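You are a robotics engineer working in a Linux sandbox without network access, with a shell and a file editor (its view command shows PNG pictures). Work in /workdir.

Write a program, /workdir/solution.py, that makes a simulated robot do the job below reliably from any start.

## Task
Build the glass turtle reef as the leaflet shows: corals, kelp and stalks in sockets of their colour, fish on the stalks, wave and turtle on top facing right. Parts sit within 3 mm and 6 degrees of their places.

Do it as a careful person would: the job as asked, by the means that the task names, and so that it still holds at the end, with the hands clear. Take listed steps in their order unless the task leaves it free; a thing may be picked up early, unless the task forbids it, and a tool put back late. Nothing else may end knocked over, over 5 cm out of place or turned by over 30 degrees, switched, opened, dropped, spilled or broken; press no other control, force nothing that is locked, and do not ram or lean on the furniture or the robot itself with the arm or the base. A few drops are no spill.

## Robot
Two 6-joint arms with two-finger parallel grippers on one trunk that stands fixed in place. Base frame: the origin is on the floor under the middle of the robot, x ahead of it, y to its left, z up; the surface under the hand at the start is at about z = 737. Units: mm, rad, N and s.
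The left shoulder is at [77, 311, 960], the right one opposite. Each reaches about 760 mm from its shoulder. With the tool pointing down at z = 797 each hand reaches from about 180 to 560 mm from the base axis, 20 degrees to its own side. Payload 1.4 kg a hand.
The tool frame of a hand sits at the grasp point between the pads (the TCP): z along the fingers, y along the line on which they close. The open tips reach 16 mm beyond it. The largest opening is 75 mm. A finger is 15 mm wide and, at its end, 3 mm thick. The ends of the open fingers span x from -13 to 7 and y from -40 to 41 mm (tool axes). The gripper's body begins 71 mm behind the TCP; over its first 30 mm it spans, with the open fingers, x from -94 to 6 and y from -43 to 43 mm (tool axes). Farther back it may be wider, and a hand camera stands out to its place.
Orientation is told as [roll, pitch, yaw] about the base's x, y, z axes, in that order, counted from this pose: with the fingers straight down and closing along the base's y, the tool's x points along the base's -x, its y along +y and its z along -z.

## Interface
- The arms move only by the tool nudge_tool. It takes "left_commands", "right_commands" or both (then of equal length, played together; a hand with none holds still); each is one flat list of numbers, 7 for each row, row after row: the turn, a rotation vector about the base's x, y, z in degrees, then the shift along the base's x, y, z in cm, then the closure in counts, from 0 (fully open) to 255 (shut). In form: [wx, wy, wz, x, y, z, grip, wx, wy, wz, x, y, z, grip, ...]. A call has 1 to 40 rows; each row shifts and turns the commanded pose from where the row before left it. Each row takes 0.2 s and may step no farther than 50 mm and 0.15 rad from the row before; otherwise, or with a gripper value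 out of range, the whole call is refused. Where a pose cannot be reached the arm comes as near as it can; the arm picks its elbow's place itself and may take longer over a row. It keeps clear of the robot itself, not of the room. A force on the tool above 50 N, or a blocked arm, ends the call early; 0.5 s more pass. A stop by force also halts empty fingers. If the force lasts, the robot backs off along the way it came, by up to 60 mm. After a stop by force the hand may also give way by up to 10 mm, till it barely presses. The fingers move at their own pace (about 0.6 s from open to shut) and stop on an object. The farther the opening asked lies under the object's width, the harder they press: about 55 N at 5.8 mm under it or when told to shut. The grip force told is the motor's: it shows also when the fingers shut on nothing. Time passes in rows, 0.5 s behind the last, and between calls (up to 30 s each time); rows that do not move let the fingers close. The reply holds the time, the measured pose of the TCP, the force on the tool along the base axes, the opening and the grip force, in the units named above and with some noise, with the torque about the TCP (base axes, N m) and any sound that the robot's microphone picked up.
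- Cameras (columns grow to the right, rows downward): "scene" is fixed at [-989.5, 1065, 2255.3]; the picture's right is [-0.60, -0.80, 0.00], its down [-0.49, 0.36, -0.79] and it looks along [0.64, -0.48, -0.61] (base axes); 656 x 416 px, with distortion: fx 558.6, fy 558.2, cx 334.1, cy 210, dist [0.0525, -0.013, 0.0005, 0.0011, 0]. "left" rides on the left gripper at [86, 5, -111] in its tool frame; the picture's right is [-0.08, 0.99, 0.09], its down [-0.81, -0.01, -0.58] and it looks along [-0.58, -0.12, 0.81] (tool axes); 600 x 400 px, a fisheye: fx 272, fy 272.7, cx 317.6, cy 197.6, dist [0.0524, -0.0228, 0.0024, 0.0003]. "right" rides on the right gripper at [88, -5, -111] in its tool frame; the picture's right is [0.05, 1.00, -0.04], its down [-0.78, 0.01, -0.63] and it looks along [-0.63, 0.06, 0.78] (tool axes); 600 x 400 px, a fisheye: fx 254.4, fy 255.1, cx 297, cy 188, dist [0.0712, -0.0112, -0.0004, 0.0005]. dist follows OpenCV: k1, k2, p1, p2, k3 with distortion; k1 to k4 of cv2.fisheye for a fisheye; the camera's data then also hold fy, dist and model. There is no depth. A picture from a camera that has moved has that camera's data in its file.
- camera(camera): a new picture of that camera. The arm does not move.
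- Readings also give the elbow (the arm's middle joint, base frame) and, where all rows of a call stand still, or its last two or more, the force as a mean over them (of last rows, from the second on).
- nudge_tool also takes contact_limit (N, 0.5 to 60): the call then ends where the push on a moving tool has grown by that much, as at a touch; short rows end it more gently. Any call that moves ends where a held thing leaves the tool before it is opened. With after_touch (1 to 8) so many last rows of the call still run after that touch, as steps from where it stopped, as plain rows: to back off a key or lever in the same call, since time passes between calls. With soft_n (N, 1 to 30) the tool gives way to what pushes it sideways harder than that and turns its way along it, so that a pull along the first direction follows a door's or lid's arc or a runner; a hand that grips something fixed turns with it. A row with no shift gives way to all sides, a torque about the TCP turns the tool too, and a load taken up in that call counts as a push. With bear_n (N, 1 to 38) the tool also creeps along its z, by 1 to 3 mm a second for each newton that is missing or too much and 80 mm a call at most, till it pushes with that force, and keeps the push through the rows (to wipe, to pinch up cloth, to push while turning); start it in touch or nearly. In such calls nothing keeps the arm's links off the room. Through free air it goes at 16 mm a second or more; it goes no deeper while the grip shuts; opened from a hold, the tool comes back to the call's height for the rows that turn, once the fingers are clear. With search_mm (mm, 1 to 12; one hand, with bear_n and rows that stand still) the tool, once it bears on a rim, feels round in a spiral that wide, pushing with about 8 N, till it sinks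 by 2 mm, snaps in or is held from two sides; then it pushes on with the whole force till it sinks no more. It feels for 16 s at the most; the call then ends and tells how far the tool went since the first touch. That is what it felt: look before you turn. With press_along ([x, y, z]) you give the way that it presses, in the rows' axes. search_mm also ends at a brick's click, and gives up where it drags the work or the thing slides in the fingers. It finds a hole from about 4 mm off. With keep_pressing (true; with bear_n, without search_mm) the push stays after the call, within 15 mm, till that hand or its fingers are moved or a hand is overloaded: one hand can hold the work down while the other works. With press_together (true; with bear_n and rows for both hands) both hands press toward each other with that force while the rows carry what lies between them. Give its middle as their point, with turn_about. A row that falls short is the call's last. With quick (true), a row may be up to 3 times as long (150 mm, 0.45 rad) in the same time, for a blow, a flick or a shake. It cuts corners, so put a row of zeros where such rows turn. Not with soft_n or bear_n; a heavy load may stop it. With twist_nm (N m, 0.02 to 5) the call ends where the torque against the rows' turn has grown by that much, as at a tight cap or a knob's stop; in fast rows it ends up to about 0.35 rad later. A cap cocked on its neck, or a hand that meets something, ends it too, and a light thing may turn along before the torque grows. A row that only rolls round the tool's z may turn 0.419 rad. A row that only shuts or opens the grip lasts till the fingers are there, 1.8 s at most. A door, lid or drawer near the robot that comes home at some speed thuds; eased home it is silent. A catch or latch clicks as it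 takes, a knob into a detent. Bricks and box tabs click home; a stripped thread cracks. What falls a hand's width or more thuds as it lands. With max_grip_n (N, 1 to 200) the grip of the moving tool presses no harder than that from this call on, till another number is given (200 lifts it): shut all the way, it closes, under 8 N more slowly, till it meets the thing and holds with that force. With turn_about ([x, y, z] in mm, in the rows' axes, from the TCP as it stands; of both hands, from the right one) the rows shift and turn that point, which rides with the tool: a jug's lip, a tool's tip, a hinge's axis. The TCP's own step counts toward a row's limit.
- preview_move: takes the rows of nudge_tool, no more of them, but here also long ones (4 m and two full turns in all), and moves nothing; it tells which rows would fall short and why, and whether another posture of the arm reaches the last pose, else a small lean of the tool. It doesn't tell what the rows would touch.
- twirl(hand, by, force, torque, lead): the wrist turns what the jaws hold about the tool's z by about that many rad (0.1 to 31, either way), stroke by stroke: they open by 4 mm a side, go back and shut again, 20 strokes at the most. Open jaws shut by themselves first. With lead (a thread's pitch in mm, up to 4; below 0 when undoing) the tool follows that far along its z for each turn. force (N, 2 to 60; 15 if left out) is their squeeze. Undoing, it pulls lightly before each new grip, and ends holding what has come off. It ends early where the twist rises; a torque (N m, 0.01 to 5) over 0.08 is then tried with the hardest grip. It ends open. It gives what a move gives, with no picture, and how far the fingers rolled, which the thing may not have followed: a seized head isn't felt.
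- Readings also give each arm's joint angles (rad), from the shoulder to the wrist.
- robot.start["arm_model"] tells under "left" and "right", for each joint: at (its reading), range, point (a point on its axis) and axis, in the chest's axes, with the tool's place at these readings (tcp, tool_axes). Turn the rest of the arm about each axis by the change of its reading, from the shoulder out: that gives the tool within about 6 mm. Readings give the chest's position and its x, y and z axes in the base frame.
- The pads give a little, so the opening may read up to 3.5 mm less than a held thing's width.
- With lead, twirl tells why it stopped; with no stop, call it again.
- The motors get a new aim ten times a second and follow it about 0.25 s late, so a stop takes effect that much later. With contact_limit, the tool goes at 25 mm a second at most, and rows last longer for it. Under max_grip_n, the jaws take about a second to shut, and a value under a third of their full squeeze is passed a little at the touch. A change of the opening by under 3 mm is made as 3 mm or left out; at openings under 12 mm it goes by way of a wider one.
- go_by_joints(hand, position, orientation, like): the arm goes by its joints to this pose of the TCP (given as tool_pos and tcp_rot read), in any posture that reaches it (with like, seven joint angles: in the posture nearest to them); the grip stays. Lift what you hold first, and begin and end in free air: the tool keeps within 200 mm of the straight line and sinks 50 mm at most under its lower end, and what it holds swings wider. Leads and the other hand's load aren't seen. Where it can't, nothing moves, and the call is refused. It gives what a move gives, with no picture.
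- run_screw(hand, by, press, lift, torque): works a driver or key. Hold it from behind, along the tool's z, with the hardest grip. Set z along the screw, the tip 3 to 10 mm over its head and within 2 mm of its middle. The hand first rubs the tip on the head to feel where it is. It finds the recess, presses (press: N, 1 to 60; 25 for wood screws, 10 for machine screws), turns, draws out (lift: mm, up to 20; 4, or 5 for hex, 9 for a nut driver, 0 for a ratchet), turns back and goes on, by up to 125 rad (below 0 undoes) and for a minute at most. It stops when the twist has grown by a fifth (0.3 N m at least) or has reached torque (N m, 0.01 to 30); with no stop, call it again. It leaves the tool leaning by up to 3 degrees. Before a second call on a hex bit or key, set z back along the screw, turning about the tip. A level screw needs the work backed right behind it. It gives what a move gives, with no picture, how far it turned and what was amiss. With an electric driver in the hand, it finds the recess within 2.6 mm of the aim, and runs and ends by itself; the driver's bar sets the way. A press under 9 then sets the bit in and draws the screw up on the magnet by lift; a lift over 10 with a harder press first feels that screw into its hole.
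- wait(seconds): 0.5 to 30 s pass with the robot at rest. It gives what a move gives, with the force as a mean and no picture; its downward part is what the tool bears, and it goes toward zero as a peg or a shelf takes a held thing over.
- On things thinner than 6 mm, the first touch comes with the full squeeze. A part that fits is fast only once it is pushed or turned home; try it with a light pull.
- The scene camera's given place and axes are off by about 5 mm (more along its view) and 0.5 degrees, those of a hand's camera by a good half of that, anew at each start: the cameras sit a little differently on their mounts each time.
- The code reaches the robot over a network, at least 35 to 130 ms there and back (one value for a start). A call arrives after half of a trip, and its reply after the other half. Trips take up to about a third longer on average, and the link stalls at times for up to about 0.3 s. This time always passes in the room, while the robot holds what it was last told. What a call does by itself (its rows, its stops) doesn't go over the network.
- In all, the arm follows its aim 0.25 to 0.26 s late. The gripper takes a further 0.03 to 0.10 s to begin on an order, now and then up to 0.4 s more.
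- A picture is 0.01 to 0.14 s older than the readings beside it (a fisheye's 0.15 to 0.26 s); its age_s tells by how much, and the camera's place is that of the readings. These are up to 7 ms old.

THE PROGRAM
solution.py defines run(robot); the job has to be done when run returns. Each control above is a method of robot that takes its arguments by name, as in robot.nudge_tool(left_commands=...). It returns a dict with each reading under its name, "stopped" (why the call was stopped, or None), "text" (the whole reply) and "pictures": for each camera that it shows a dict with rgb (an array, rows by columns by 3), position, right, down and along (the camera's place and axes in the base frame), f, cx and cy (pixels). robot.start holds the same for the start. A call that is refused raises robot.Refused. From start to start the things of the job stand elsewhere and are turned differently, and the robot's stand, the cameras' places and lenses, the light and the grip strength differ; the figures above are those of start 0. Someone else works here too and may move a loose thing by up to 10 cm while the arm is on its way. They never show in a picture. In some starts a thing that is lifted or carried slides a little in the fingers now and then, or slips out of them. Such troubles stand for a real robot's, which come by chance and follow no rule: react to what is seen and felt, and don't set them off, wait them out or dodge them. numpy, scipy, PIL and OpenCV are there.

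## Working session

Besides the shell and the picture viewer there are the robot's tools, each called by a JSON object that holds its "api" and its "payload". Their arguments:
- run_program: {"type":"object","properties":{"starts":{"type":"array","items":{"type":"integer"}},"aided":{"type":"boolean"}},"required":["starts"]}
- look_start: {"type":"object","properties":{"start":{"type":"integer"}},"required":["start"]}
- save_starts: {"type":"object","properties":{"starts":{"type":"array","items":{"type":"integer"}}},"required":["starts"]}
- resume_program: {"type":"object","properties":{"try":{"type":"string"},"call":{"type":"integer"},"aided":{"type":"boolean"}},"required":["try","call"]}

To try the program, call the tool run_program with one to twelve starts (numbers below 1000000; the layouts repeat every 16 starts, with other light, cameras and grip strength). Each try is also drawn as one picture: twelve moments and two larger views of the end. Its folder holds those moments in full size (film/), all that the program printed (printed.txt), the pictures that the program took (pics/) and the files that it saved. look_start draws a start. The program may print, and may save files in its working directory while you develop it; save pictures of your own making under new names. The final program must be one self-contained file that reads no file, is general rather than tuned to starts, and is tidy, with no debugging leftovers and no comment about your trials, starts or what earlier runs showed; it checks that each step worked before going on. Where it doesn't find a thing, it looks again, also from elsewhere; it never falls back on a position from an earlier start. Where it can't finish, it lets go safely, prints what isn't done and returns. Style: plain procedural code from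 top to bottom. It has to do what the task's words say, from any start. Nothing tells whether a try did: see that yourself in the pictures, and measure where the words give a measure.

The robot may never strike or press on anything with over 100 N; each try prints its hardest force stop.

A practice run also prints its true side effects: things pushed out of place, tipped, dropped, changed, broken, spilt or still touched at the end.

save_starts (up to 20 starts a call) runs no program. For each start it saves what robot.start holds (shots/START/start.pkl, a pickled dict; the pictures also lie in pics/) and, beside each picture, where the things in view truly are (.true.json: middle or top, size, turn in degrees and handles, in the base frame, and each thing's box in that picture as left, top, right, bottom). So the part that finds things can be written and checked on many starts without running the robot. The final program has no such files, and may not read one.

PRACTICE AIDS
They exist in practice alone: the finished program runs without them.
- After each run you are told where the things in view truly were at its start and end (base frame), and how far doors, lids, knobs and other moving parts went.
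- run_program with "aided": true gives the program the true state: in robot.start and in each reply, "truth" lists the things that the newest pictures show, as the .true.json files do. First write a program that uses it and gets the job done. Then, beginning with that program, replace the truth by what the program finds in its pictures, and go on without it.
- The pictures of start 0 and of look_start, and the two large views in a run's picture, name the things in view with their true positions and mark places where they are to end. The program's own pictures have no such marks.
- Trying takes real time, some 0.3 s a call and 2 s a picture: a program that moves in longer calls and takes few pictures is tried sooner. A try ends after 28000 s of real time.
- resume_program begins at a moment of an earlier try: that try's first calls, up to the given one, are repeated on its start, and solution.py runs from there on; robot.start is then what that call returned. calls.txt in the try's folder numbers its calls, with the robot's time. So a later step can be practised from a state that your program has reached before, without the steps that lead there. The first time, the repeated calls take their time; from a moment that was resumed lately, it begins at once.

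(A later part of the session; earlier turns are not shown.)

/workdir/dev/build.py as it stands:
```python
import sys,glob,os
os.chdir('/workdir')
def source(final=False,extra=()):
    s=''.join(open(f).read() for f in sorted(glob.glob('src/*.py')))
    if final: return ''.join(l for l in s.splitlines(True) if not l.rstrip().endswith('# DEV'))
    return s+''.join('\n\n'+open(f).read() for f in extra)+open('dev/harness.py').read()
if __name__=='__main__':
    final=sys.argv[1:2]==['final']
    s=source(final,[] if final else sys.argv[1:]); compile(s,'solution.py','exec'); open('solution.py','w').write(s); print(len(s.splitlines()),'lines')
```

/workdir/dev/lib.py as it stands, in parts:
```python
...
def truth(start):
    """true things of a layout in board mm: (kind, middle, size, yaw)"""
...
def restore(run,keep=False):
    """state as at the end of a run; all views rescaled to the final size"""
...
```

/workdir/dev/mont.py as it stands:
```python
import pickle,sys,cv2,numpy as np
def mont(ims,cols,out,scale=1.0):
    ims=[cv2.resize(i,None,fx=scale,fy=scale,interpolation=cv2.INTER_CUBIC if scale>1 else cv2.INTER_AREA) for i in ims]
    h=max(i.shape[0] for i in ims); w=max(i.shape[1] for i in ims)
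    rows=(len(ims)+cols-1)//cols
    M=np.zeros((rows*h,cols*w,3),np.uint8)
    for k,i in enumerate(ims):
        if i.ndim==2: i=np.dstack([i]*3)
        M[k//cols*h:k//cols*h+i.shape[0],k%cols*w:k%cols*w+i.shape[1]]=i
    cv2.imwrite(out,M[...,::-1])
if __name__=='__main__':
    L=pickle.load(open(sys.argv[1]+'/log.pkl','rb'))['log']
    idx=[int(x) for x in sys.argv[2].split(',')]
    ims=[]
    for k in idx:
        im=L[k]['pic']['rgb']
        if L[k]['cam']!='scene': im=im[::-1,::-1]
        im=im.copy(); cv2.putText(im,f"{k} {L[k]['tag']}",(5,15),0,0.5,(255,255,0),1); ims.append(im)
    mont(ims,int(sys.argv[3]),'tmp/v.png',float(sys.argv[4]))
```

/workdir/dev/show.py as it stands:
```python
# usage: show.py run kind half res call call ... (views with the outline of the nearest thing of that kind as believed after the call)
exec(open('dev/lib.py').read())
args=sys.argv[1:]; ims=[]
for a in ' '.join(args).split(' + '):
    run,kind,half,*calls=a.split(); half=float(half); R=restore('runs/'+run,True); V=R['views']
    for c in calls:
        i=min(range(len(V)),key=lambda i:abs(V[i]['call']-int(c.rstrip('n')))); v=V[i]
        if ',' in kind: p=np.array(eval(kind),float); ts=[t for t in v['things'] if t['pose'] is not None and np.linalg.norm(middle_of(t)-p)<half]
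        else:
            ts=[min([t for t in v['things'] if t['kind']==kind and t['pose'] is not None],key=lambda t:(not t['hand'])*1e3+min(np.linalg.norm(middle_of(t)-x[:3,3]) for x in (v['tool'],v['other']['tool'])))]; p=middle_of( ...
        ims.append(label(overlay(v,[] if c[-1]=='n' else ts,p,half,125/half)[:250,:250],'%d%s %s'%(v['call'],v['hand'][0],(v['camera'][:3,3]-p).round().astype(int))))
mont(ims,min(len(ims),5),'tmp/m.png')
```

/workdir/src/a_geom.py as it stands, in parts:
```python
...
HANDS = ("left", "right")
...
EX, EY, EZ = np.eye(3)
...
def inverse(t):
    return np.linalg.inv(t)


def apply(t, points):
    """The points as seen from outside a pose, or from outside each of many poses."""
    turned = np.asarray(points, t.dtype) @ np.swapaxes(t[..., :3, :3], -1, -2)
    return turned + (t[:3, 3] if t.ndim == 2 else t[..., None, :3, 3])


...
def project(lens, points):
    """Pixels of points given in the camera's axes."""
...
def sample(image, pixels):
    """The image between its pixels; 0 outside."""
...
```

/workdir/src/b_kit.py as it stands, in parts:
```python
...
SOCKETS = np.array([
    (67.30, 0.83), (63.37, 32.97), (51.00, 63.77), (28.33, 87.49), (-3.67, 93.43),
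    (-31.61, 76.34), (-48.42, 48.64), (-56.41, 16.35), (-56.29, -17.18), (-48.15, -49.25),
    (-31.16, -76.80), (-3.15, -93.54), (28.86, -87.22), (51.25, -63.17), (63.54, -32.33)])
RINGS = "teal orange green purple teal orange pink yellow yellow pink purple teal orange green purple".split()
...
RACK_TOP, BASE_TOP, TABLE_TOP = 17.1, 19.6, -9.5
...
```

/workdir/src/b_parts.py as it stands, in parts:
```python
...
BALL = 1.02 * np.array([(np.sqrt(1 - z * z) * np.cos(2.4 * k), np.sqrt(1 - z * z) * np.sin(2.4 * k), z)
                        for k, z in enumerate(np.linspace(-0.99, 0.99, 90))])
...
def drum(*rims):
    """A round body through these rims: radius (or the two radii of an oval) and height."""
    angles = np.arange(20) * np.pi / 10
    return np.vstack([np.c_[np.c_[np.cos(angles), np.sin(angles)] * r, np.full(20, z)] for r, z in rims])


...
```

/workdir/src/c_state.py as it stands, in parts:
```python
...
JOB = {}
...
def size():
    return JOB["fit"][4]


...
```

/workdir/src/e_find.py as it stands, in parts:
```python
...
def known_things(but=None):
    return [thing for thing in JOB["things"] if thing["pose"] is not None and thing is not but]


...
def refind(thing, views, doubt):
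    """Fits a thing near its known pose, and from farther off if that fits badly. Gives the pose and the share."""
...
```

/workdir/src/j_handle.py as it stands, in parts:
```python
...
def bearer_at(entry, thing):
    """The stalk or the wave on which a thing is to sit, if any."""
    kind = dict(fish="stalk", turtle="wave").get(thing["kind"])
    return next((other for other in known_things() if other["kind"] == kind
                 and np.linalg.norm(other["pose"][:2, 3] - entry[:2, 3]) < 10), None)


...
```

View /workdir/tmp/m.png

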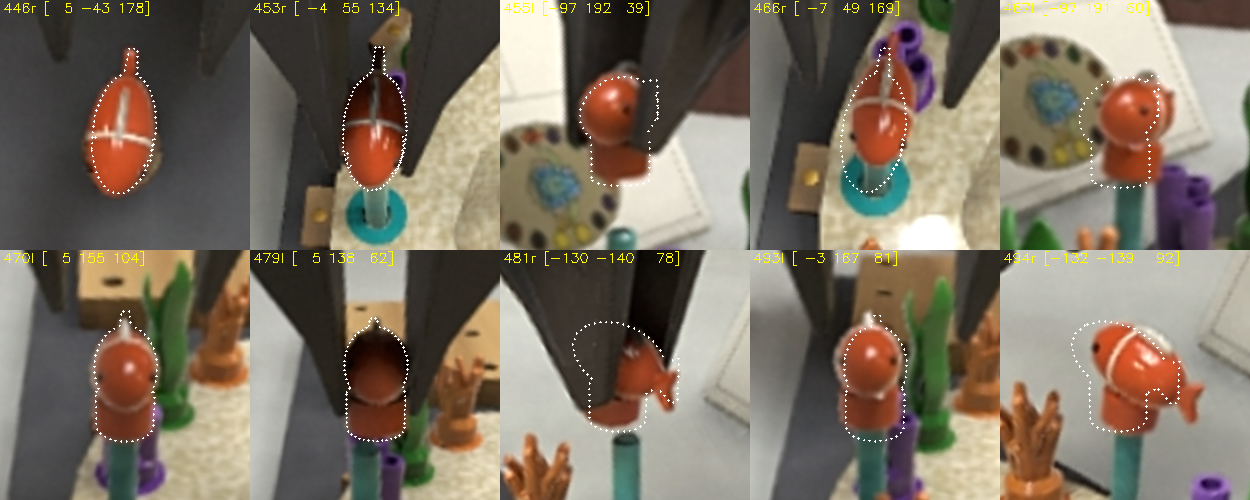

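```bash
cd /workdir; export OMP_NUM_THREADS=1; for r in 33 35 38; do W=110 dev/ev runs/017_start$r | awk '/PLAN 15/{f=1} f' | grep -v "PLAN" | grep -B1 -E "CONFIRM fish 2" | grep -v "^--" | head -12; done;  python3 dev/show.py 017_start34 66.6,0.8,45 45 481 494 455 467 506
```

```text
[429] TAP fish 0 [-0.75 0.11 1.13] [0.52 -1.39 -8.42] [3.0, -1.2, 6.0]
[434] CONFIRM fish 2 share 0.64 [0.41 2.36 -2.55 2.72 -2.58 -0.46]
[455] TAP fish 0 [-1.26 0.64 1.45] [0.41 -2.04 -7.64] [2.4, -0.6, 3.1]
[460] CONFIRM fish 2 share 0.52 [1.28 -0.47 -4.59 0.1 -4.84 0.36]
[487] TAP fish 1 [-0.78 0.67 1.48] [1.36 6.7 -5.63] [1.7, -1.1, 6.1]
[492] CONFIRM fish 2 share 0.69 [2.14 -1.89 -9.52 1.28 -3.81 -0.24]
[519] TAP fish 1 [-0.38 0.16 2.7] [2.23 -2.77 -9.12] [2.2, -0.6, 3.7]
[524] CONFIRM fish 2 share 0.70 [3.39 2.7 -4.11 2.52 -2.86 0.33]
[569] TAP fish 4 [-1.33 -0.02 1.5] [-0.18 -0.91 -10.] [1.0, -0.6, 1.6]
[574] CONFIRM fish 2 share 0.67 [2. 0.94 -6.49 -0.44 -4.29 -0.67]
[603] TAP fish 1 [-0.76 0.11 2.76] [1.8 -1.45 -10.26] [1.4, 0.5, 2.8]
[608] CONFIRM fish 2 share 0.63 [1.41 2.84 -5.14 2.16 -3.22 -0.51]
[459] TAP fish 1 [-1.21 1.64 1.31] [2.58 0.17 -8.37] [2.5, -1.3, 5.0]
[464] CONFIRM fish 2 share 0.68 [2.11 1.35 -8.91 1.4 -2.73 0.3]
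[523] TAP fish 6 [-0.31 2.53 2.69] [2.59 1.13 -10.52] [2.0, 0.1, 2.7]
[528] CONFIRM fish 2 share 0.79 [2.84 2.57 -4.36 2.51 -0.04 -1.08]
[550] TAP fish 0 [-0.03 0.27 1.8] [-0.59 -0.84 -10.32] [2.6, -0.8, 1.2]
[555] CONFIRM fish 2 share 0.82 [2.57 -1.42 -1.91 0.18 -1.02 -1.24]
[575] TAP fish 0 [-0.62 0.52 1.28] [-1.91 -0.73 -9.1] [1.4, -0.2, 8.0]
[580] CONFIRM fish 2 share 0.72 [-1.21 1.91 -1.08 3.26 0.94 0.06]
[779] TAP fish 3 [0.56 1.46 1.85] [2.31 2.08 -8.18] [0.1, -0.3, 1.6]
[784] CONFIRM fish 2 share 0.71 [2.33 -3.41 0.49 0.55 -1.19 -0.23]
```

View /workdir/tmp/m.png

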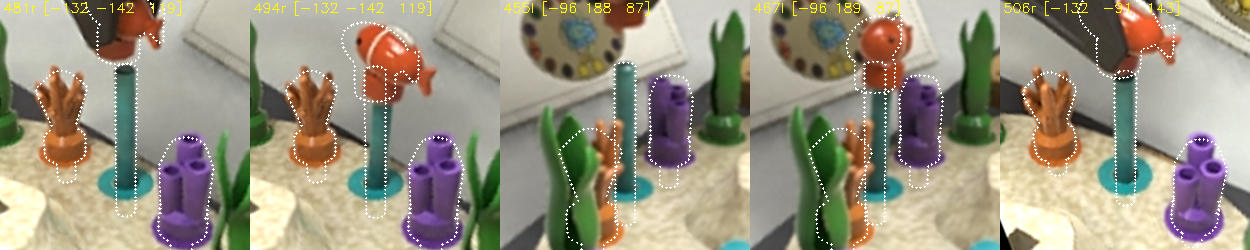

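```bash
cd /workdir; export OMP_NUM_THREADS=1; cat > dev/t_fish.py <<'E'
exec(open('dev/lib.py').read())
import re
note=lambda *a:0
for run in sys.argv[1:]:
    R=restore('runs/'+run,True); V={v['call']:v for v in R['views']}
    for l in open(f'runs/{run}/notes.txt'):
        m=re.match(r'\[(\d+)\] CONFIRM fish 2',l)
        if not m or int(m[1])-1 not in V: continue
        c=int(m[1]); vs=[V[c-1],V[c]]; JOB['things']=vs[1]['things']
        f=min([t for t in known_things() if t['kind']=='fish'],key=lambda t:np.linalg.norm(t['pose'][:3,3]-vs[0]['tool'][:3,3])); s=bearer_at(f['pose'],f)
        if not s: continue
        s0=s['pose']; k=np.argmin(np.linalg.norm(SOCKETS*size()-s0[:2,3],axis=1)); o=np.r_[SOCKETS[k]*size(),0]
        f['pose'],sh=refind(f,vs,np.diag([.05,.05,.1,2,2,1])**2); s['pose'],sh2=refind(s,vs,np.diag([.05,.05,.1,1,1,.1])**2)
        rel=inverse(s['pose'])@f['pose']
        print(run[-2:],c,k,'before top',apply(s0,[0,0,58])[:2]-o[:2],'| stalk at z14',apply(s['pose'],[0,0,14])[:2]-o[:2],'top',apply(s['pose'],[0,0,58])[:2]-o[:2],'fish',apply(f['pose'],[0,0,4])-o,'tilt',57*f['pose'][:2,2],'%.2f %.2f'%(sh,sh2))
E
python3 dev/t_fish.py 017_start33 017_start34 017_start35 017_start38 | sed -E 's/ +/ /g'
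```

```text
33 434 0 before top [ 0.13 -0.24] | stalk at z14 [ 0.76 -0.74] top [ 2.78 -2.56] fish [ 2.98 -3.07 62.06] tilt [ 3.69 -2.83] 0.69 0.74
33 460 0 before top [-0.33 0.39] | stalk at z14 [-0.04 -1.67] top [-0.82 -4. ] fish [-0.28 -4.98 62.16] tilt [-0.43 -2.26] 0.66 0.54
33 492 0 before top [-0.68 0.02] | stalk at z14 [-0.03 -1.41] top [-0.23 -3.54] fish [ 0.82 -4.5 62.1 ] tilt [-4.15 -6.8 ] 0.81 0.58
33 524 0 before top [-0.4 -0.18] | stalk at z14 [ 0.46 -1.06] top [ 1.91 -2.88] fish [ 2.45 -2.96 61.95] tilt [ 3.92 -6.86] 0.79 0.64
33 574 0 before top [-0.34 0.06] | stalk at z14 [-0.35 -1.38] top [-0.63 -3.94] fish [-0.94 -4.5 62.19] tilt [ 2.27 -4.57] 0.73 0.41
33 608 0 before top [0.29 0.07] | stalk at z14 [ 0.33 -1.17] top [ 2.17 -3.11] fish [ 2.87 -3.12 62.15] tilt [ 4.66 -6.3 ] 0.74 0.70
33 635 0 before top [-0.26 -0.1 ] | stalk at z14 [-0.52 -1.25] top [ 0.09 -3.98] fish [-0.05 -4.39 62.39] tilt [ 0.71 -7.98] 0.77 0.42
34 467 0 before top [ 0.19 -0.11] | stalk at z14 [-0.54 -0.54] top [-1.89 -1.66] fish [-1.03 -4.3 63.16] tilt [-1.48 -5.19] 0.80 0.69
34 494 0 before top [-0.37 -0.18] | stalk at z14 [ 0.06 -0.82] top [ 0.17 -3.62] fish [ 0.45 -3.77 63.03] tilt [ 0.39 -2.31] 0.66 0.66
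35 464 0 before top [-0.14 -0.59] | stalk at z14 [ 0.28 -0.91] top [ 0.61 -2.42] fish [ 1.21 -3.69 63.6 ] tilt [ 2.23 -6.24] 0.70 0.74
35 528 0 before top [-0.5 -3.01] | stalk at z14 [ 0.47 -0.85] top [ 1.67 -3.2 ] fish [ 2.04 -3.48 63.94] tilt [ 2.61 -7.73] 0.83 0.40
35 555 0 before top [-0.31 0.27] | stalk at z14 [-5.17 -3.3 ] top [-17.97 -3.88] fish [-0.21 -0.59 63.65] tilt [-1.51 -0.19] 0.81 0.48
35 580 4 before top [0.39 0.38] | stalk at z14 [0.7 0.01] top [ 2.72 -0.09] fish [ 3.82 1.4 63.77] tilt [4.78 1.44] 0.72 0.67
38 784 0 before top [-2. -2.15] | stalk at z14 [-0.27 -0.65] top [-1.82 -2.59] fish [-1.47 -3.5 62.19] tilt [-7.92 -6.47] 0.76 0.68
```

```bash
cd /workdir; export OMP_NUM_THREADS=1
grep -h HELD runs/017_start3[3458]/notes.txt | grep -v -E "fish|wave|turtle" | sed -E 's/ +/ /g; s/\[ /[/g' | awk '{gsub(/[\[\]]/,""); printf "%s %s v%s s%s r(%.0f %.0f %.0f) t(%.1f %.1f %.1f)\n",$1,substr($3,1,4),$4,$6,$7,$8,$9,$10,$11,$12}' | sort -k2,2 -s | paste - - | column -t -s$'\t'; head -c 600 shots/1/pics/*scene*.true.json
```

```text
{"time_s": 0.0, "things": [{"name": "brain coral", "centre": [506.0, -209.0, 781.0], "size": [22.0, 22.0, 37.0], "yaw": 161.0, "tilt": 0, "foot_top_z": [763.0, 800.0], "box": [490, 290, 504, 303]}, {"name": "anemone", "centre": [501.0, 212.0, 783.0], "size": [21.0, 21.0, 42.0], "yaw": 122.0, "tilt": 0, "foot_top_z": [763.0, 804.0], "box": [302, 150, 314, 164]}, {"name": "tube sponge", "centre": [505.0, -112.0, 785.0], "size": [18.0, 17.0, 45.0], "yaw": -31.0, "tilt": 0, "foot_top_z": [763.0, 808.0], "box": [443, 257, 457, 268]}, {"name": "fish stalk", "centre": [444.0, -231.0, 788.0], "size": bash: column: command not found
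```

```bash
cd /workdir; export OMP_NUM_THREADS=1; for r in 33 34 35 38; do grep -h HELD runs/017_start$r/notes.txt | grep -v -E "fish|wave|turtle" | sed -E 's/ +/ /g; s/\[ /[/g' | awk -v r=$r '{gsub(/[\[\]]/,""); printf "%s %s@%s v%s %s r(%.0f %.0f %.0f) t(%.1f %.1f %.1f)\n",substr($3,1,4),r,$1,$4,$6,$7,$8,$9,$10,$11,$12}'; done | sort -k1,1 -s | paste - - 
```

```text
anem 33@53 v2 0.59 r(-2 11 -2) t(-2.6 -0.7 3.3)	anem 33@57 v2 0.50 r(1 -1 -0) t(-0.1 -0.2 -0.6)
anem 33@97 v2 0.57 r(-1 0 -0) t(-0.4 -0.8 1.9)	anem 34@34 v2 0.54 r(-0 -0 0) t(0.4 -0.3 1.4)
anem 34@54 v2 0.50 r(-21 16 9) t(-1.0 -2.8 2.9)	anem 34@59 v2 0.73 r(27 -10 6) t(-2.3 5.9 -1.3)
anem 34@64 v2 0.49 r(1 -6 0) t(4.0 1.3 1.2)	anem 35@34 v2 0.54 r(-1 1 -0) t(-0.4 -0.6 1.1)
anem 35@58 v2 0.60 r(1 -0 -0) t(0.7 1.2 0.3)	anem 38@51 v2 0.70 r(-2 -1 0) t(1.3 -1.9 0.3)
anem 38@73 v1 0.42 r(-0 0 -0) t(-0.1 -0.3 -0.1)	brai 33@121 v2 0.45 r(12 17 11) t(-7.2 3.2 13.0)
brai 34@128 v2 0.65 r(0 -2 -0) t(0.3 -0.5 1.6)	brai 34@153 v2 0.63 r(2 -0 -0) t(0.3 0.5 1.9)
brai 35@82 v2 0.69 r(-3 -2 -1) t(0.1 -0.7 1.2)	brai 35@107 v2 0.49 r(0 -1 0) t(0.5 1.7 0.3)
kelp 33@354 v2 0.82 r(2 1 -0) t(-0.8 0.4 2.5)	kelp 33@389 v2 0.76 r(1 0 0) t(-0.1 0.8 2.9)
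kelp 34@405 v2 0.75 r(0 -2 -0) t(0.8 0.8 1.9)	kelp 34@431 v2 0.81 r(1 -0 0) t(-0.1 0.8 1.6)
kelp 35@382 v2 0.38 r(1 -0 -0) t(0.8 1.1 0.4)	kelp 35@417 v2 0.80 r(0 -0 0) t(0.4 -0.6 2.9)
kelp 38@622 v2 0.69 r(0 1 -1) t(-0.5 1.0 2.1)	kelp 38@648 v1 0.74 r(1 1 0) t(-0.7 0.6 -0.2)
spon 33@213 v2 0.45 r(1 -0 -0) t(-0.2 0.2 1.6)	spon 33@238 v2 0.38 r(-3 -2 1) t(0.3 -2.0 1.5)
spon 33@260 v2 0.71 r(-1 -0 0) t(1.0 -1.9 0.1)	spon 34@263 v2 0.54 r(-1 -3 0) t(1.6 -0.3 2.3)
spon 34@289 v2 0.55 r(0 -1 0) t(0.6 0.2 0.8)	spon 34@311 v2 0.49 r(-10 -3 -2) t(-1.6 -1.5 5.7)
spon 35@219 v2 0.70 r(1 -1 0) t(0.5 -0.1 0.7)	spon 35@240 v2 0.60 r(1 -0 0) t(1.1 2.0 3.4)
spon 35@272 v2 0.62 r(-2 1 0) t(-0.1 -1.5 0.3)	spon 38@503 v2 0.46 r(-0 0 -0) t(0.2 -0.3 2.4)
spon 38@526 v1 0.40 r(0 0 0) t(-0.3 0.6 0.2)	spon 38@555 v2 0.59 r(-4 8 -6) t(-0.7 -0.5 13.0)
stag 33@137 v2 0.49 r(-1 -0 -0) t(0.1 -1.1 1.8)	stag 33@158 v2 0.57 r(-0 -1 0) t(0.3 -0.2 1.1)
stag 33@184 v2 0.52 r(2 -1 -0) t(1.9 2.6 1.1)	stag 34@175 v1 0.07 r(1 -0 0) t(0.3 1.9 0.6)
stag 34@179 v2 0.71 r(1 -1 -0) t(0.6 1.6 1.1)	stag 34@204 v2 0.62 r(-1 -1 -0) t(0.6 -0.7 1.2)
stag 34@237 v2 0.59 r(1 -1 0) t(2.4 2.3 1.8)	stag 35@134 v2 0.74 r(0 -0 0) t(1.2 1.0 0.7)
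stag 35@157 v2 0.76 r(-0 -1 -0) t(0.4 2.2 1.9)	stag 35@182 v2 0.61 r(0 2 -0) t(-1.6 0.3 1.6)
stag 38@460 v2 0.60 r(-1 -1 0) t(0.8 -1.7 1.7)	stag 38@486 v2 0.31 r(-1 -10 -10) t(8.5 -3.4 -1.0)
stag 38@490 v2 0.39 r(0 9 -19) t(-5.9 -3.4 10.4)	stal 33@284 v2 0.86 r(0 -0 -0) t(-0.1 -1.1 2.0)
stal 33@315 v2 0.76 r(-2 1 -1) t(-0.4 -1.3 -0.1)	stal 34@323 v2 0.85 r(-1 -0 -0) t(0.2 -0.5 -2.1)
stal 34@349 v2 0.87 r(-1 -1 -0) t(0.2 -0.9 -0.1)	stal 34@376 v2 0.93 r(0 2 -0) t(-1.6 0.2 0.6)
stal 35@298 v2 0.88 r(0 -0 0) t(-0.4 0.2 0.9)	stal 35@325 v2 0.96 r(-0 -0 -0) t(-0.6 -0.1 -0.0)
stal 35@354 v2 0.93 r(-0 1 0) t(-0.3 -0.3 0.7)	stal 38@570 v2 0.89 r(0 -1 0) t(1.1 0.2 1.2)
stal 38@594 v2 0.71 r(-0 1 -0) t(-0.6 -0.2 1.3)	
```

```bash
cd /workdir; export OMP_NUM_THREADS=1; python3 dev/show.py 017_start34 anemone 35 52 54 + 017_start33 anemone 35 51 53 + 017_start33 brain 35 119 121 + 017_start34 sponge 35 309 311 + 017_start38 sponge 35 553 555 + 017_start38 staghorn 35 484 486 + 017_start35 kelp 40 380 382 + 017_start33 sponge 35 238
```

```text
(no output)
```

View /workdir/tmp/m.png

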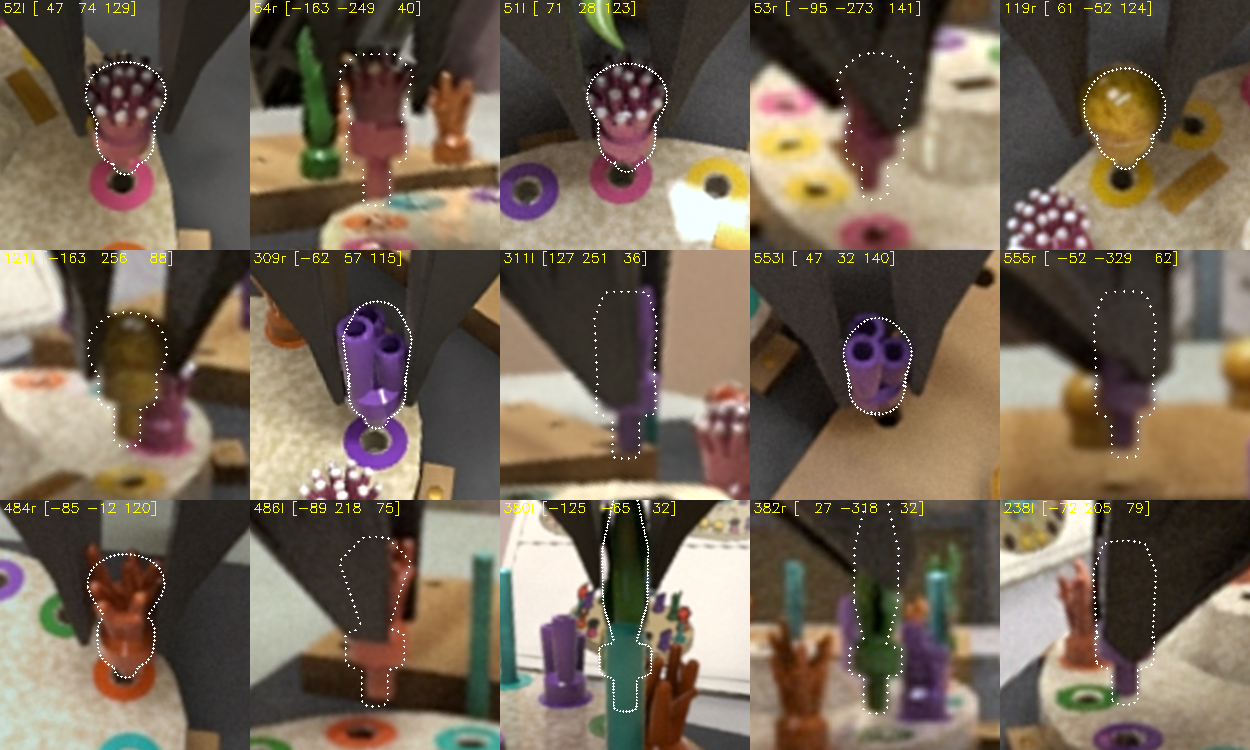

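```bash
cd /workdir; export OMP_NUM_THREADS=1; W=125 dev/ev runs/017_start38 | sed -n '2,5p;22,44p'; W=125 dev/ev runs/017_start38 | grep -E "^\[(490|607|555)\]"; W=125 dev/ev runs/017_start33 | grep -E "^\[(22|40|340|121)\]";  python3 dev/show.py 017_start38 brain 35 111 113 135 137 175 + 017_start38 brain 35 180 186 200 290 300
```

```text
[22] search wave [-244.45 122.65 12.4] share 0.43 [-253.41 77.12 60.75] up [0.06 0.58 -0.81] x [-0.13 0.81 0.57]
[22] search brain [-0.57 210.59 34.67] share 0.42 [18.63 208.56 16.63] up [-0.71 -0.01 0.7] x [0.31 -0.9 0.31]
[22] search brain [65.35 261.59 31.46] share 0.00
[40] PLAN 0 anemone 0.0 [64.43 -258.68 4.39] ['right', 19.796, None, '']
[105] TAP anemone 4 [-4.29 0.55 0.25] [-1.68 -1.98 -12.79] [1.0, -1.8, 4.4]
[109] CONFIRM anemone 1 share 0.76 [0. 0. 0. 0. 0. 0.]
[109] STEP 1 True
[109] PLAN 2 brain 0.6 [18.63 208.56 16.63] ['right', 21.756, None, '']
[113] CONFIRM brain 2 share 0.45 [-3.52 12.82 -4.58 -3.82 -0.44 -6.26]
[113] PLAN 2 brain 0.4 [14.82 208.12 10.37] ['right', 21.756, None, '']
[116] CONFIRM brain 1 share 0.09 [-0.16 -1.06 0.01 -0.86 0.12 -0.82]
[118] CONFIRM brain 2 share 0.04 [-0.18 -0.99 -0.22 -0.75 0.16 -0.75]
[126] PLAN 2 brain 0.4 [64.78 -260.1 4.42] ['right', 21.756, None, '']
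[128] CONFIRM brain 1 share -0.15 [0. 0. 0. 0. 0. 0.]
[130] CONFIRM brain 2 share -0.20 [0. 0. 0. 0. 0. 0.]
[138] PLAN 2 brain 1.6 [0. -210. 4.4] ['right', 21.756, None, '']
[142] CONFIRM brain 1 share 0.50 [0. 0. 0. 0. 0. 0.]
[145] TAKE brain right gap 16.2 of 21.8 lean 0
[147] PLAN 2 brain 1.6 [0. -210. 4.4] ['right', 21.756, None, '']
[152] CONFIRM brain 2 share 0.47 [0. 0. 0. 0. 0. 0.]
[152] PLAN 2 brain 1.6 [0. -210. 4.4] ['right', 21.756, None, '']
[154] CONFIRM brain 1 share 0.50 [0. 0. 0. 0. 0. 0.]
[156] TAKE brain right gap 15.9 of 21.8 lean 0
[158] PLAN 2 brain 1.6 [0. -210. 4.4] ['right', 21.756, None, '']
[162] CONFIRM brain 2 share 0.43 [0. 0. 0. 0. 0. 0.]
[162] PLAN 2 brain 1.6 [0. -210. 4.4] ['right', 21.756, None, '']
[166] CONFIRM brain 1 share 0.50 [0. 0. 0. 0. 0. 0.]
[490] HELD staghorn 2 share 0.39 [0.29 8.61 -19.48 -5.92 -3.44 10.45]
[490] PLAN 5 staghorn inf [20.06 -89.26 41.73] None
[490] STEP 5 False
[490] PLAN 6 staghorn inf [20.06 -89.26 41.73] None
[490] STEP 6 False
[490] PLAN 7 sponge 0.3 [0. 161.06 4.39] ['right', 16.072, None, '']
[555] HELD sponge 2 share 0.59 [-3.58 8.01 -5.79 -0.66 -0.47 13.04]
[555] PLAN 9 sponge inf [1.03 158.23 40.67] None
[555] STEP 9 False
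[555] PLAN 10 stalk 0.3 [0. -258.68 3.03] ['right', 7.056, None, '']
[607] CONFIRM stalk 2 share 0.67 [-0.06 0.22 -0.98 -0.02 0.02 -1.51]
[607] STEP 11 True
[607] PLAN 12 stalk inf [-64.46 210. 3.03] None
[607] STEP 12 False
[607] PLAN 13 kelp 0.4 [-64.43 258.68 4.39] ['right', 14.7, None, '']
[22] search wave [-155.7 16.85 23.63] share 0.55 [-140.36 -23.68 13.8] up [-0.46 0.88 0.1] x [-0.88 -0.45 -0.12]
[22] search stalk [2.8 -278.94 50.78] share 0.73 [2.51 -278.76 59.94] up [0.01 -0. -1.] x [0.78 -0.63 0.01]
[22] search stalk [-1.96 -135.09 46.16] share 0.00
[40] PLAN 0 anemone 0.0 [64.28 160.7 4.38] ['left', 19.796, None, '']
[121] HELD brain 2 share 0.45 [12.39 16.58 11.05 -7.18 3.24 13.03]
[121] PLAN 2 brain inf [-61.87 -12.53 44.85] None
[121] STEP 2 False
[121] PLAN 3 brain inf [-61.87 -12.53 44.85] None
[121] STEP 3 False
[121] PLAN 4 staghorn 0.1 [0. 160.7 4.38] ['left', 18.032, None, '']
[340] CONFIRM stalk 2 share 0.75 [-0.18 -0.15 -2.23 -0.11 -0.04 -0.41]
[340] STEP 11 True
[340] PLAN 12 stalk inf [-64.35 160.88 3.02] None
[340] STEP 12 False
[340] PLAN 13 kelp 1.1 [-64.28 258.09 4.38] ['left', 14.7, None, '']
```

View /workdir/tmp/m.png

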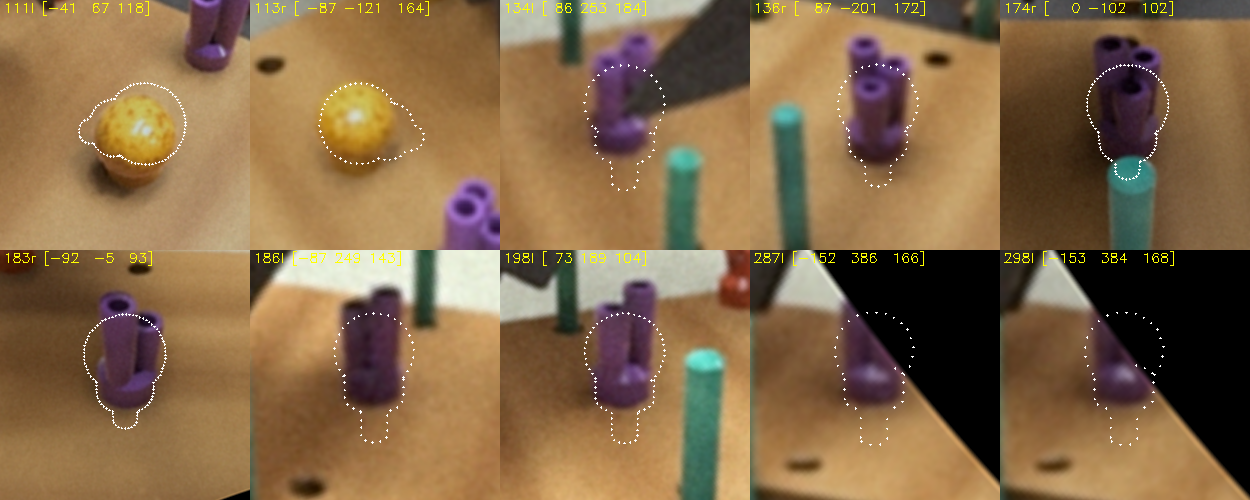

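```bash
cd /workdir; export OMP_NUM_THREADS=1; ls runs | tr '\n' ' '; cat > dev/t_hue2.py <<'E'
exec(open('dev/lib.py').read())
note=lambda *a:0
def hsv(c): return cv2.cvtColor(np.float32(c).reshape(1,-1,3),cv2.COLOR_RGB2HSV)[0]
for run in sys.argv[1:]:
    try: R=restore('runs/'+run)
    except Exception as e: print(run,repr(e)[:50]); continue
    T,s=truth(int(run.split('start')[1])); V=[v for v in R['views'][:12] if v['located']]
    for h in HANDS:
        out=[]
        def stat(P):
            c=np.vstack([sample(v['image'],px)[sample(v['sight'].astype(np.float32),px)>.99] for v in V if v['hand']==h for px in [project(v,apply(inverse(v['camera']),P))]])
            if len(c)<5: return '      -     '
            x=hsv(c); x[:,0]=(x[:,0]+100)%360-100; m=np.median(x,0); return '%3.0f/%.2f/%3.0f'%tuple(m)
        for kind in ('anemone','fish','staghorn','brain','kelp','stalk','sponge'):
            z=dict(anemone=-4,fish=4,staghorn=-7,brain=9,kelp=-17,stalk=10,sponge=5)[kind]
            out.append(stat(np.vstack([p+EZ*z+BALL[::6]*2 for k,p,_ in T if k==kind] or [np.zeros((1,3))])))
        W=np.array([(x,y*sd,RACK_TOP) for x in (-33,33) for y in range(160,275,8) for sd in (1,-1)])*size()
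        rg=lambda c:np.vstack([(drum((8,BASE_TOP))+np.r_[p,0])*size() for p,k in zip(SOCKETS,RINGS) if k==c])
        print(run[-2:],h[0],*out[:4],*[o[:8] for o in out[4:]],'| wood',stat(W),'rings',stat(rg('orange'))[:3],stat(rg('yellow'))[:3])
E
echo; echo "anemone fish stag brain kelp stalk sponge"; python3 dev/t_hue2.py 017_start33 017_start34 017_start35 017_start38 016_start18 016_start19 $(ls runs | grep -E "^0(09|10)" | grep -v -E "18|19|27|29")
```

```text
002_start0 004_start1 005_start1 006_start1 006_start10 006_start7 007_start1 009_start16 009_start17 009_start18 010_start19 010_start20 010_start21 010_start22 010_start23 010_start24 010_start25 010_start26 010_start27 010_start28 010_start29 010_start30 011_start27 011_start29 011_start39 012_start29 013_start29 014_start22 014_start25 015_start17 015_start25 016_start18 016_start19 017_start33 017_start34 017_start35 017_start38 
anemone fish stag brain kelp stalk sponge
33 l -14/0.48/137   3/0.49/205  18/0.66/144  41/0.69/175 102/0.61 150/0.26 -64/0.40 | wood  34/0.48/168 rings  25  55
33 r -13/0.44/171   8/0.57/208  19/0.54/179  43/0.68/204 109/0.48 159/0.32 -62/0.42 | wood  34/0.53/172 rings  29  60
34 l  -1/0.47/133  17/0.49/183  25/0.69/147  47/0.74/180 100/0.58 156/0.34 -74/0.44 | wood  34/0.47/171 rings  26  52
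34 r  -5/0.38/161  15/0.68/197  25/0.63/162  48/0.70/185 109/0.41 157/0.38 -68/0.44 | wood  34/0.46/164 rings  27  53
35 l -13/0.48/129   2/0.58/191  23/0.83/170  43/0.88/186  99/0.61 155/0.33 -54/0.44 | wood  34/0.56/180 rings  18  44
35 r -25/0.42/140   0/0.58/207  22/0.66/179  44/0.63/206 101/0.41 154/0.34 -59/0.42 | wood  35/0.51/178 rings  18  44
38 l -11/0.42/145  -4/0.51/206  13/0.61/159  41/0.61/194 103/0.62 128/0.28 -54/0.41 | wood  33/0.50/177 rings  22  63
38 r -10/0.42/160  -1/0.49/203  17/0.70/165  41/0.62/187 111/0.34 147/0.32 -63/0.40 | wood  34/0.51/178 rings  25  67
18 l  -1/0.38/123  13/0.64/224  20/0.70/138  42/0.75/180  97/0.51 158/0.34 -63/0.39 | wood  34/0.51/174 rings  21  48
18 r  -5/0.40/136  12/0.75/214  18/0.67/179  41/0.76/194 109/0.40 156/0.39 -64/0.42 | wood  34/0.55/174 rings  21  47
19 l   1/0.47/111  12/0.60/179  19/0.72/148  40/0.72/176 105/0.53 145/0.23 -56/0.38 | wood  34/0.51/177 rings  25  49
19 r -13/0.36/137   9/0.63/208  18/0.55/159  42/0.72/185 102/0.37 148/0.33 -66/0.43 | wood  33/0.50/181 rings  25  50
16 l -11/0.36/125  10/0.68/203  18/0.60/192  46/0.52/221  96/0.49 163/0.40 -64/0.38 | wood  34/0.49/178 rings  23  47
16 r  -5/0.51/134  12/0.58/195  18/0.76/150  44/0.57/220  99/0.45 161/0.41 -58/0.40 | wood  34/0.53/166 rings  26  53
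17 l   0/0.46/133  10/0.59/183  28/0.75/137  49/0.74/184 100/0.66 153/0.34 -73/0.44 | wood  35/0.53/183 rings  23  54
17 r   4/0.46/127   7/0.61/171  26/0.67/126  48/0.70/178  86/0.45 144/0.32 -73/0.40 | wood  34/0.49/182 rings  24  61
20 l  -4/0.50/145  12/0.65/209  25/0.86/137  48/0.79/230 102/0.67 156/0.45 -73/0.48 | wood  35/0.59/192 rings  22  48
20 r  -9/0.42/152 106/0.40/168  24/0.82/169  45/0.86/207  95/0.45 146/0.36 -70/0.47 | wood  33/0.59/201 rings  21  45
21 l  -8/0.56/158  11/0.55/211  23/0.78/179  48/0.59/219 103/0.54 157/0.42 -51/0.42 | wood  34/0.57/184 rings  31  58
21 r -14/0.49/192  10/0.55/222  23/0.73/190  51/0.63/225 103/0.51 144/0.33 -80/0.44 | wood  34/0.54/179 rings  28  54
22 l -16/0.45/145   5/0.53/228  23/0.78/178  46/0.64/238 101/0.65 155/0.38 -52/0.43 | wood  34/0.52/192 rings  21  48
22 r -12/0.44/150   7/0.58/230  25/0.78/160  46/0.67/234 109/0.53 147/0.25 -67/0.40 | wood  34/0.47/189 rings  21  46
23 l  -3/0.48/139   7/0.51/239  18/0.70/175  41/0.70/206  98/0.52 156/0.39 -71/0.40 | wood  34/0.54/184 rings  22  48
23 r  -6/0.36/161   8/0.54/249  19/0.69/189  41/0.62/226 101/0.59 148/0.34 -71/0.38 | wood  33/0.55/185 rings  20  46
24 l  -9/0.50/147   1/0.61/193  18/0.63/160  44/0.68/204 101/0.60 155/0.40 -74/0.38 | wood  33/0.49/173 rings  21  52
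24 r  -8/0.45/186   2/0.57/222  21/0.78/177  46/0.52/240 108/0.53 152/0.39 -49/0.40 | wood  34/0.52/183 rings  22  49
25 l -10/0.45/138   8/0.66/206  25/0.79/125  48/0.79/197 112/0.53 161/0.42 -64/0.40 | wood  34/0.51/191 rings  27  58
25 r -12/0.45/134   7/0.60/213  24/0.73/157  47/0.56/181 101/0.52 126/0.23 -63/0.37 | wood  33/0.45/187 rings  26  54
26 l  -4/0.48/138  12/0.80/189  21/0.69/153  45/0.74/201 101/0.62 159/0.40 -69/0.42 | wood  35/0.54/170 rings  23  49
26 r  -6/0.46/152  12/0.44/208  21/0.64/167  44/0.56/214 104/0.48 153/0.39 -62/0.42 | wood  34/0.55/164 rings  22  47
28 l -17/0.44/157  11/0.74/195  23/0.81/144  48/0.68/193 101/0.53 165/0.39 -66/0.41 | wood  34/0.52/178 rings  25  53
28 r -19/0.49/153   8/0.56/211  22/0.62/182  46/0.71/202 103/0.55 160/0.38 -61/0.41 | wood  33/0.51/167 rings  25  54
30 l   6/0.53/129  15/0.76/218  25/0.69/156  49/0.60/204 100/0.61 159/0.39 -62/0.44 | wood  34/0.55/186 rings  29  54
30 r  -4/0.49/156  13/0.47/207  25/0.74/140  50/0.63/231  92/0.68 148/0.29 -74/0.47 | wood  34/0.51/182 rings  30  55
```

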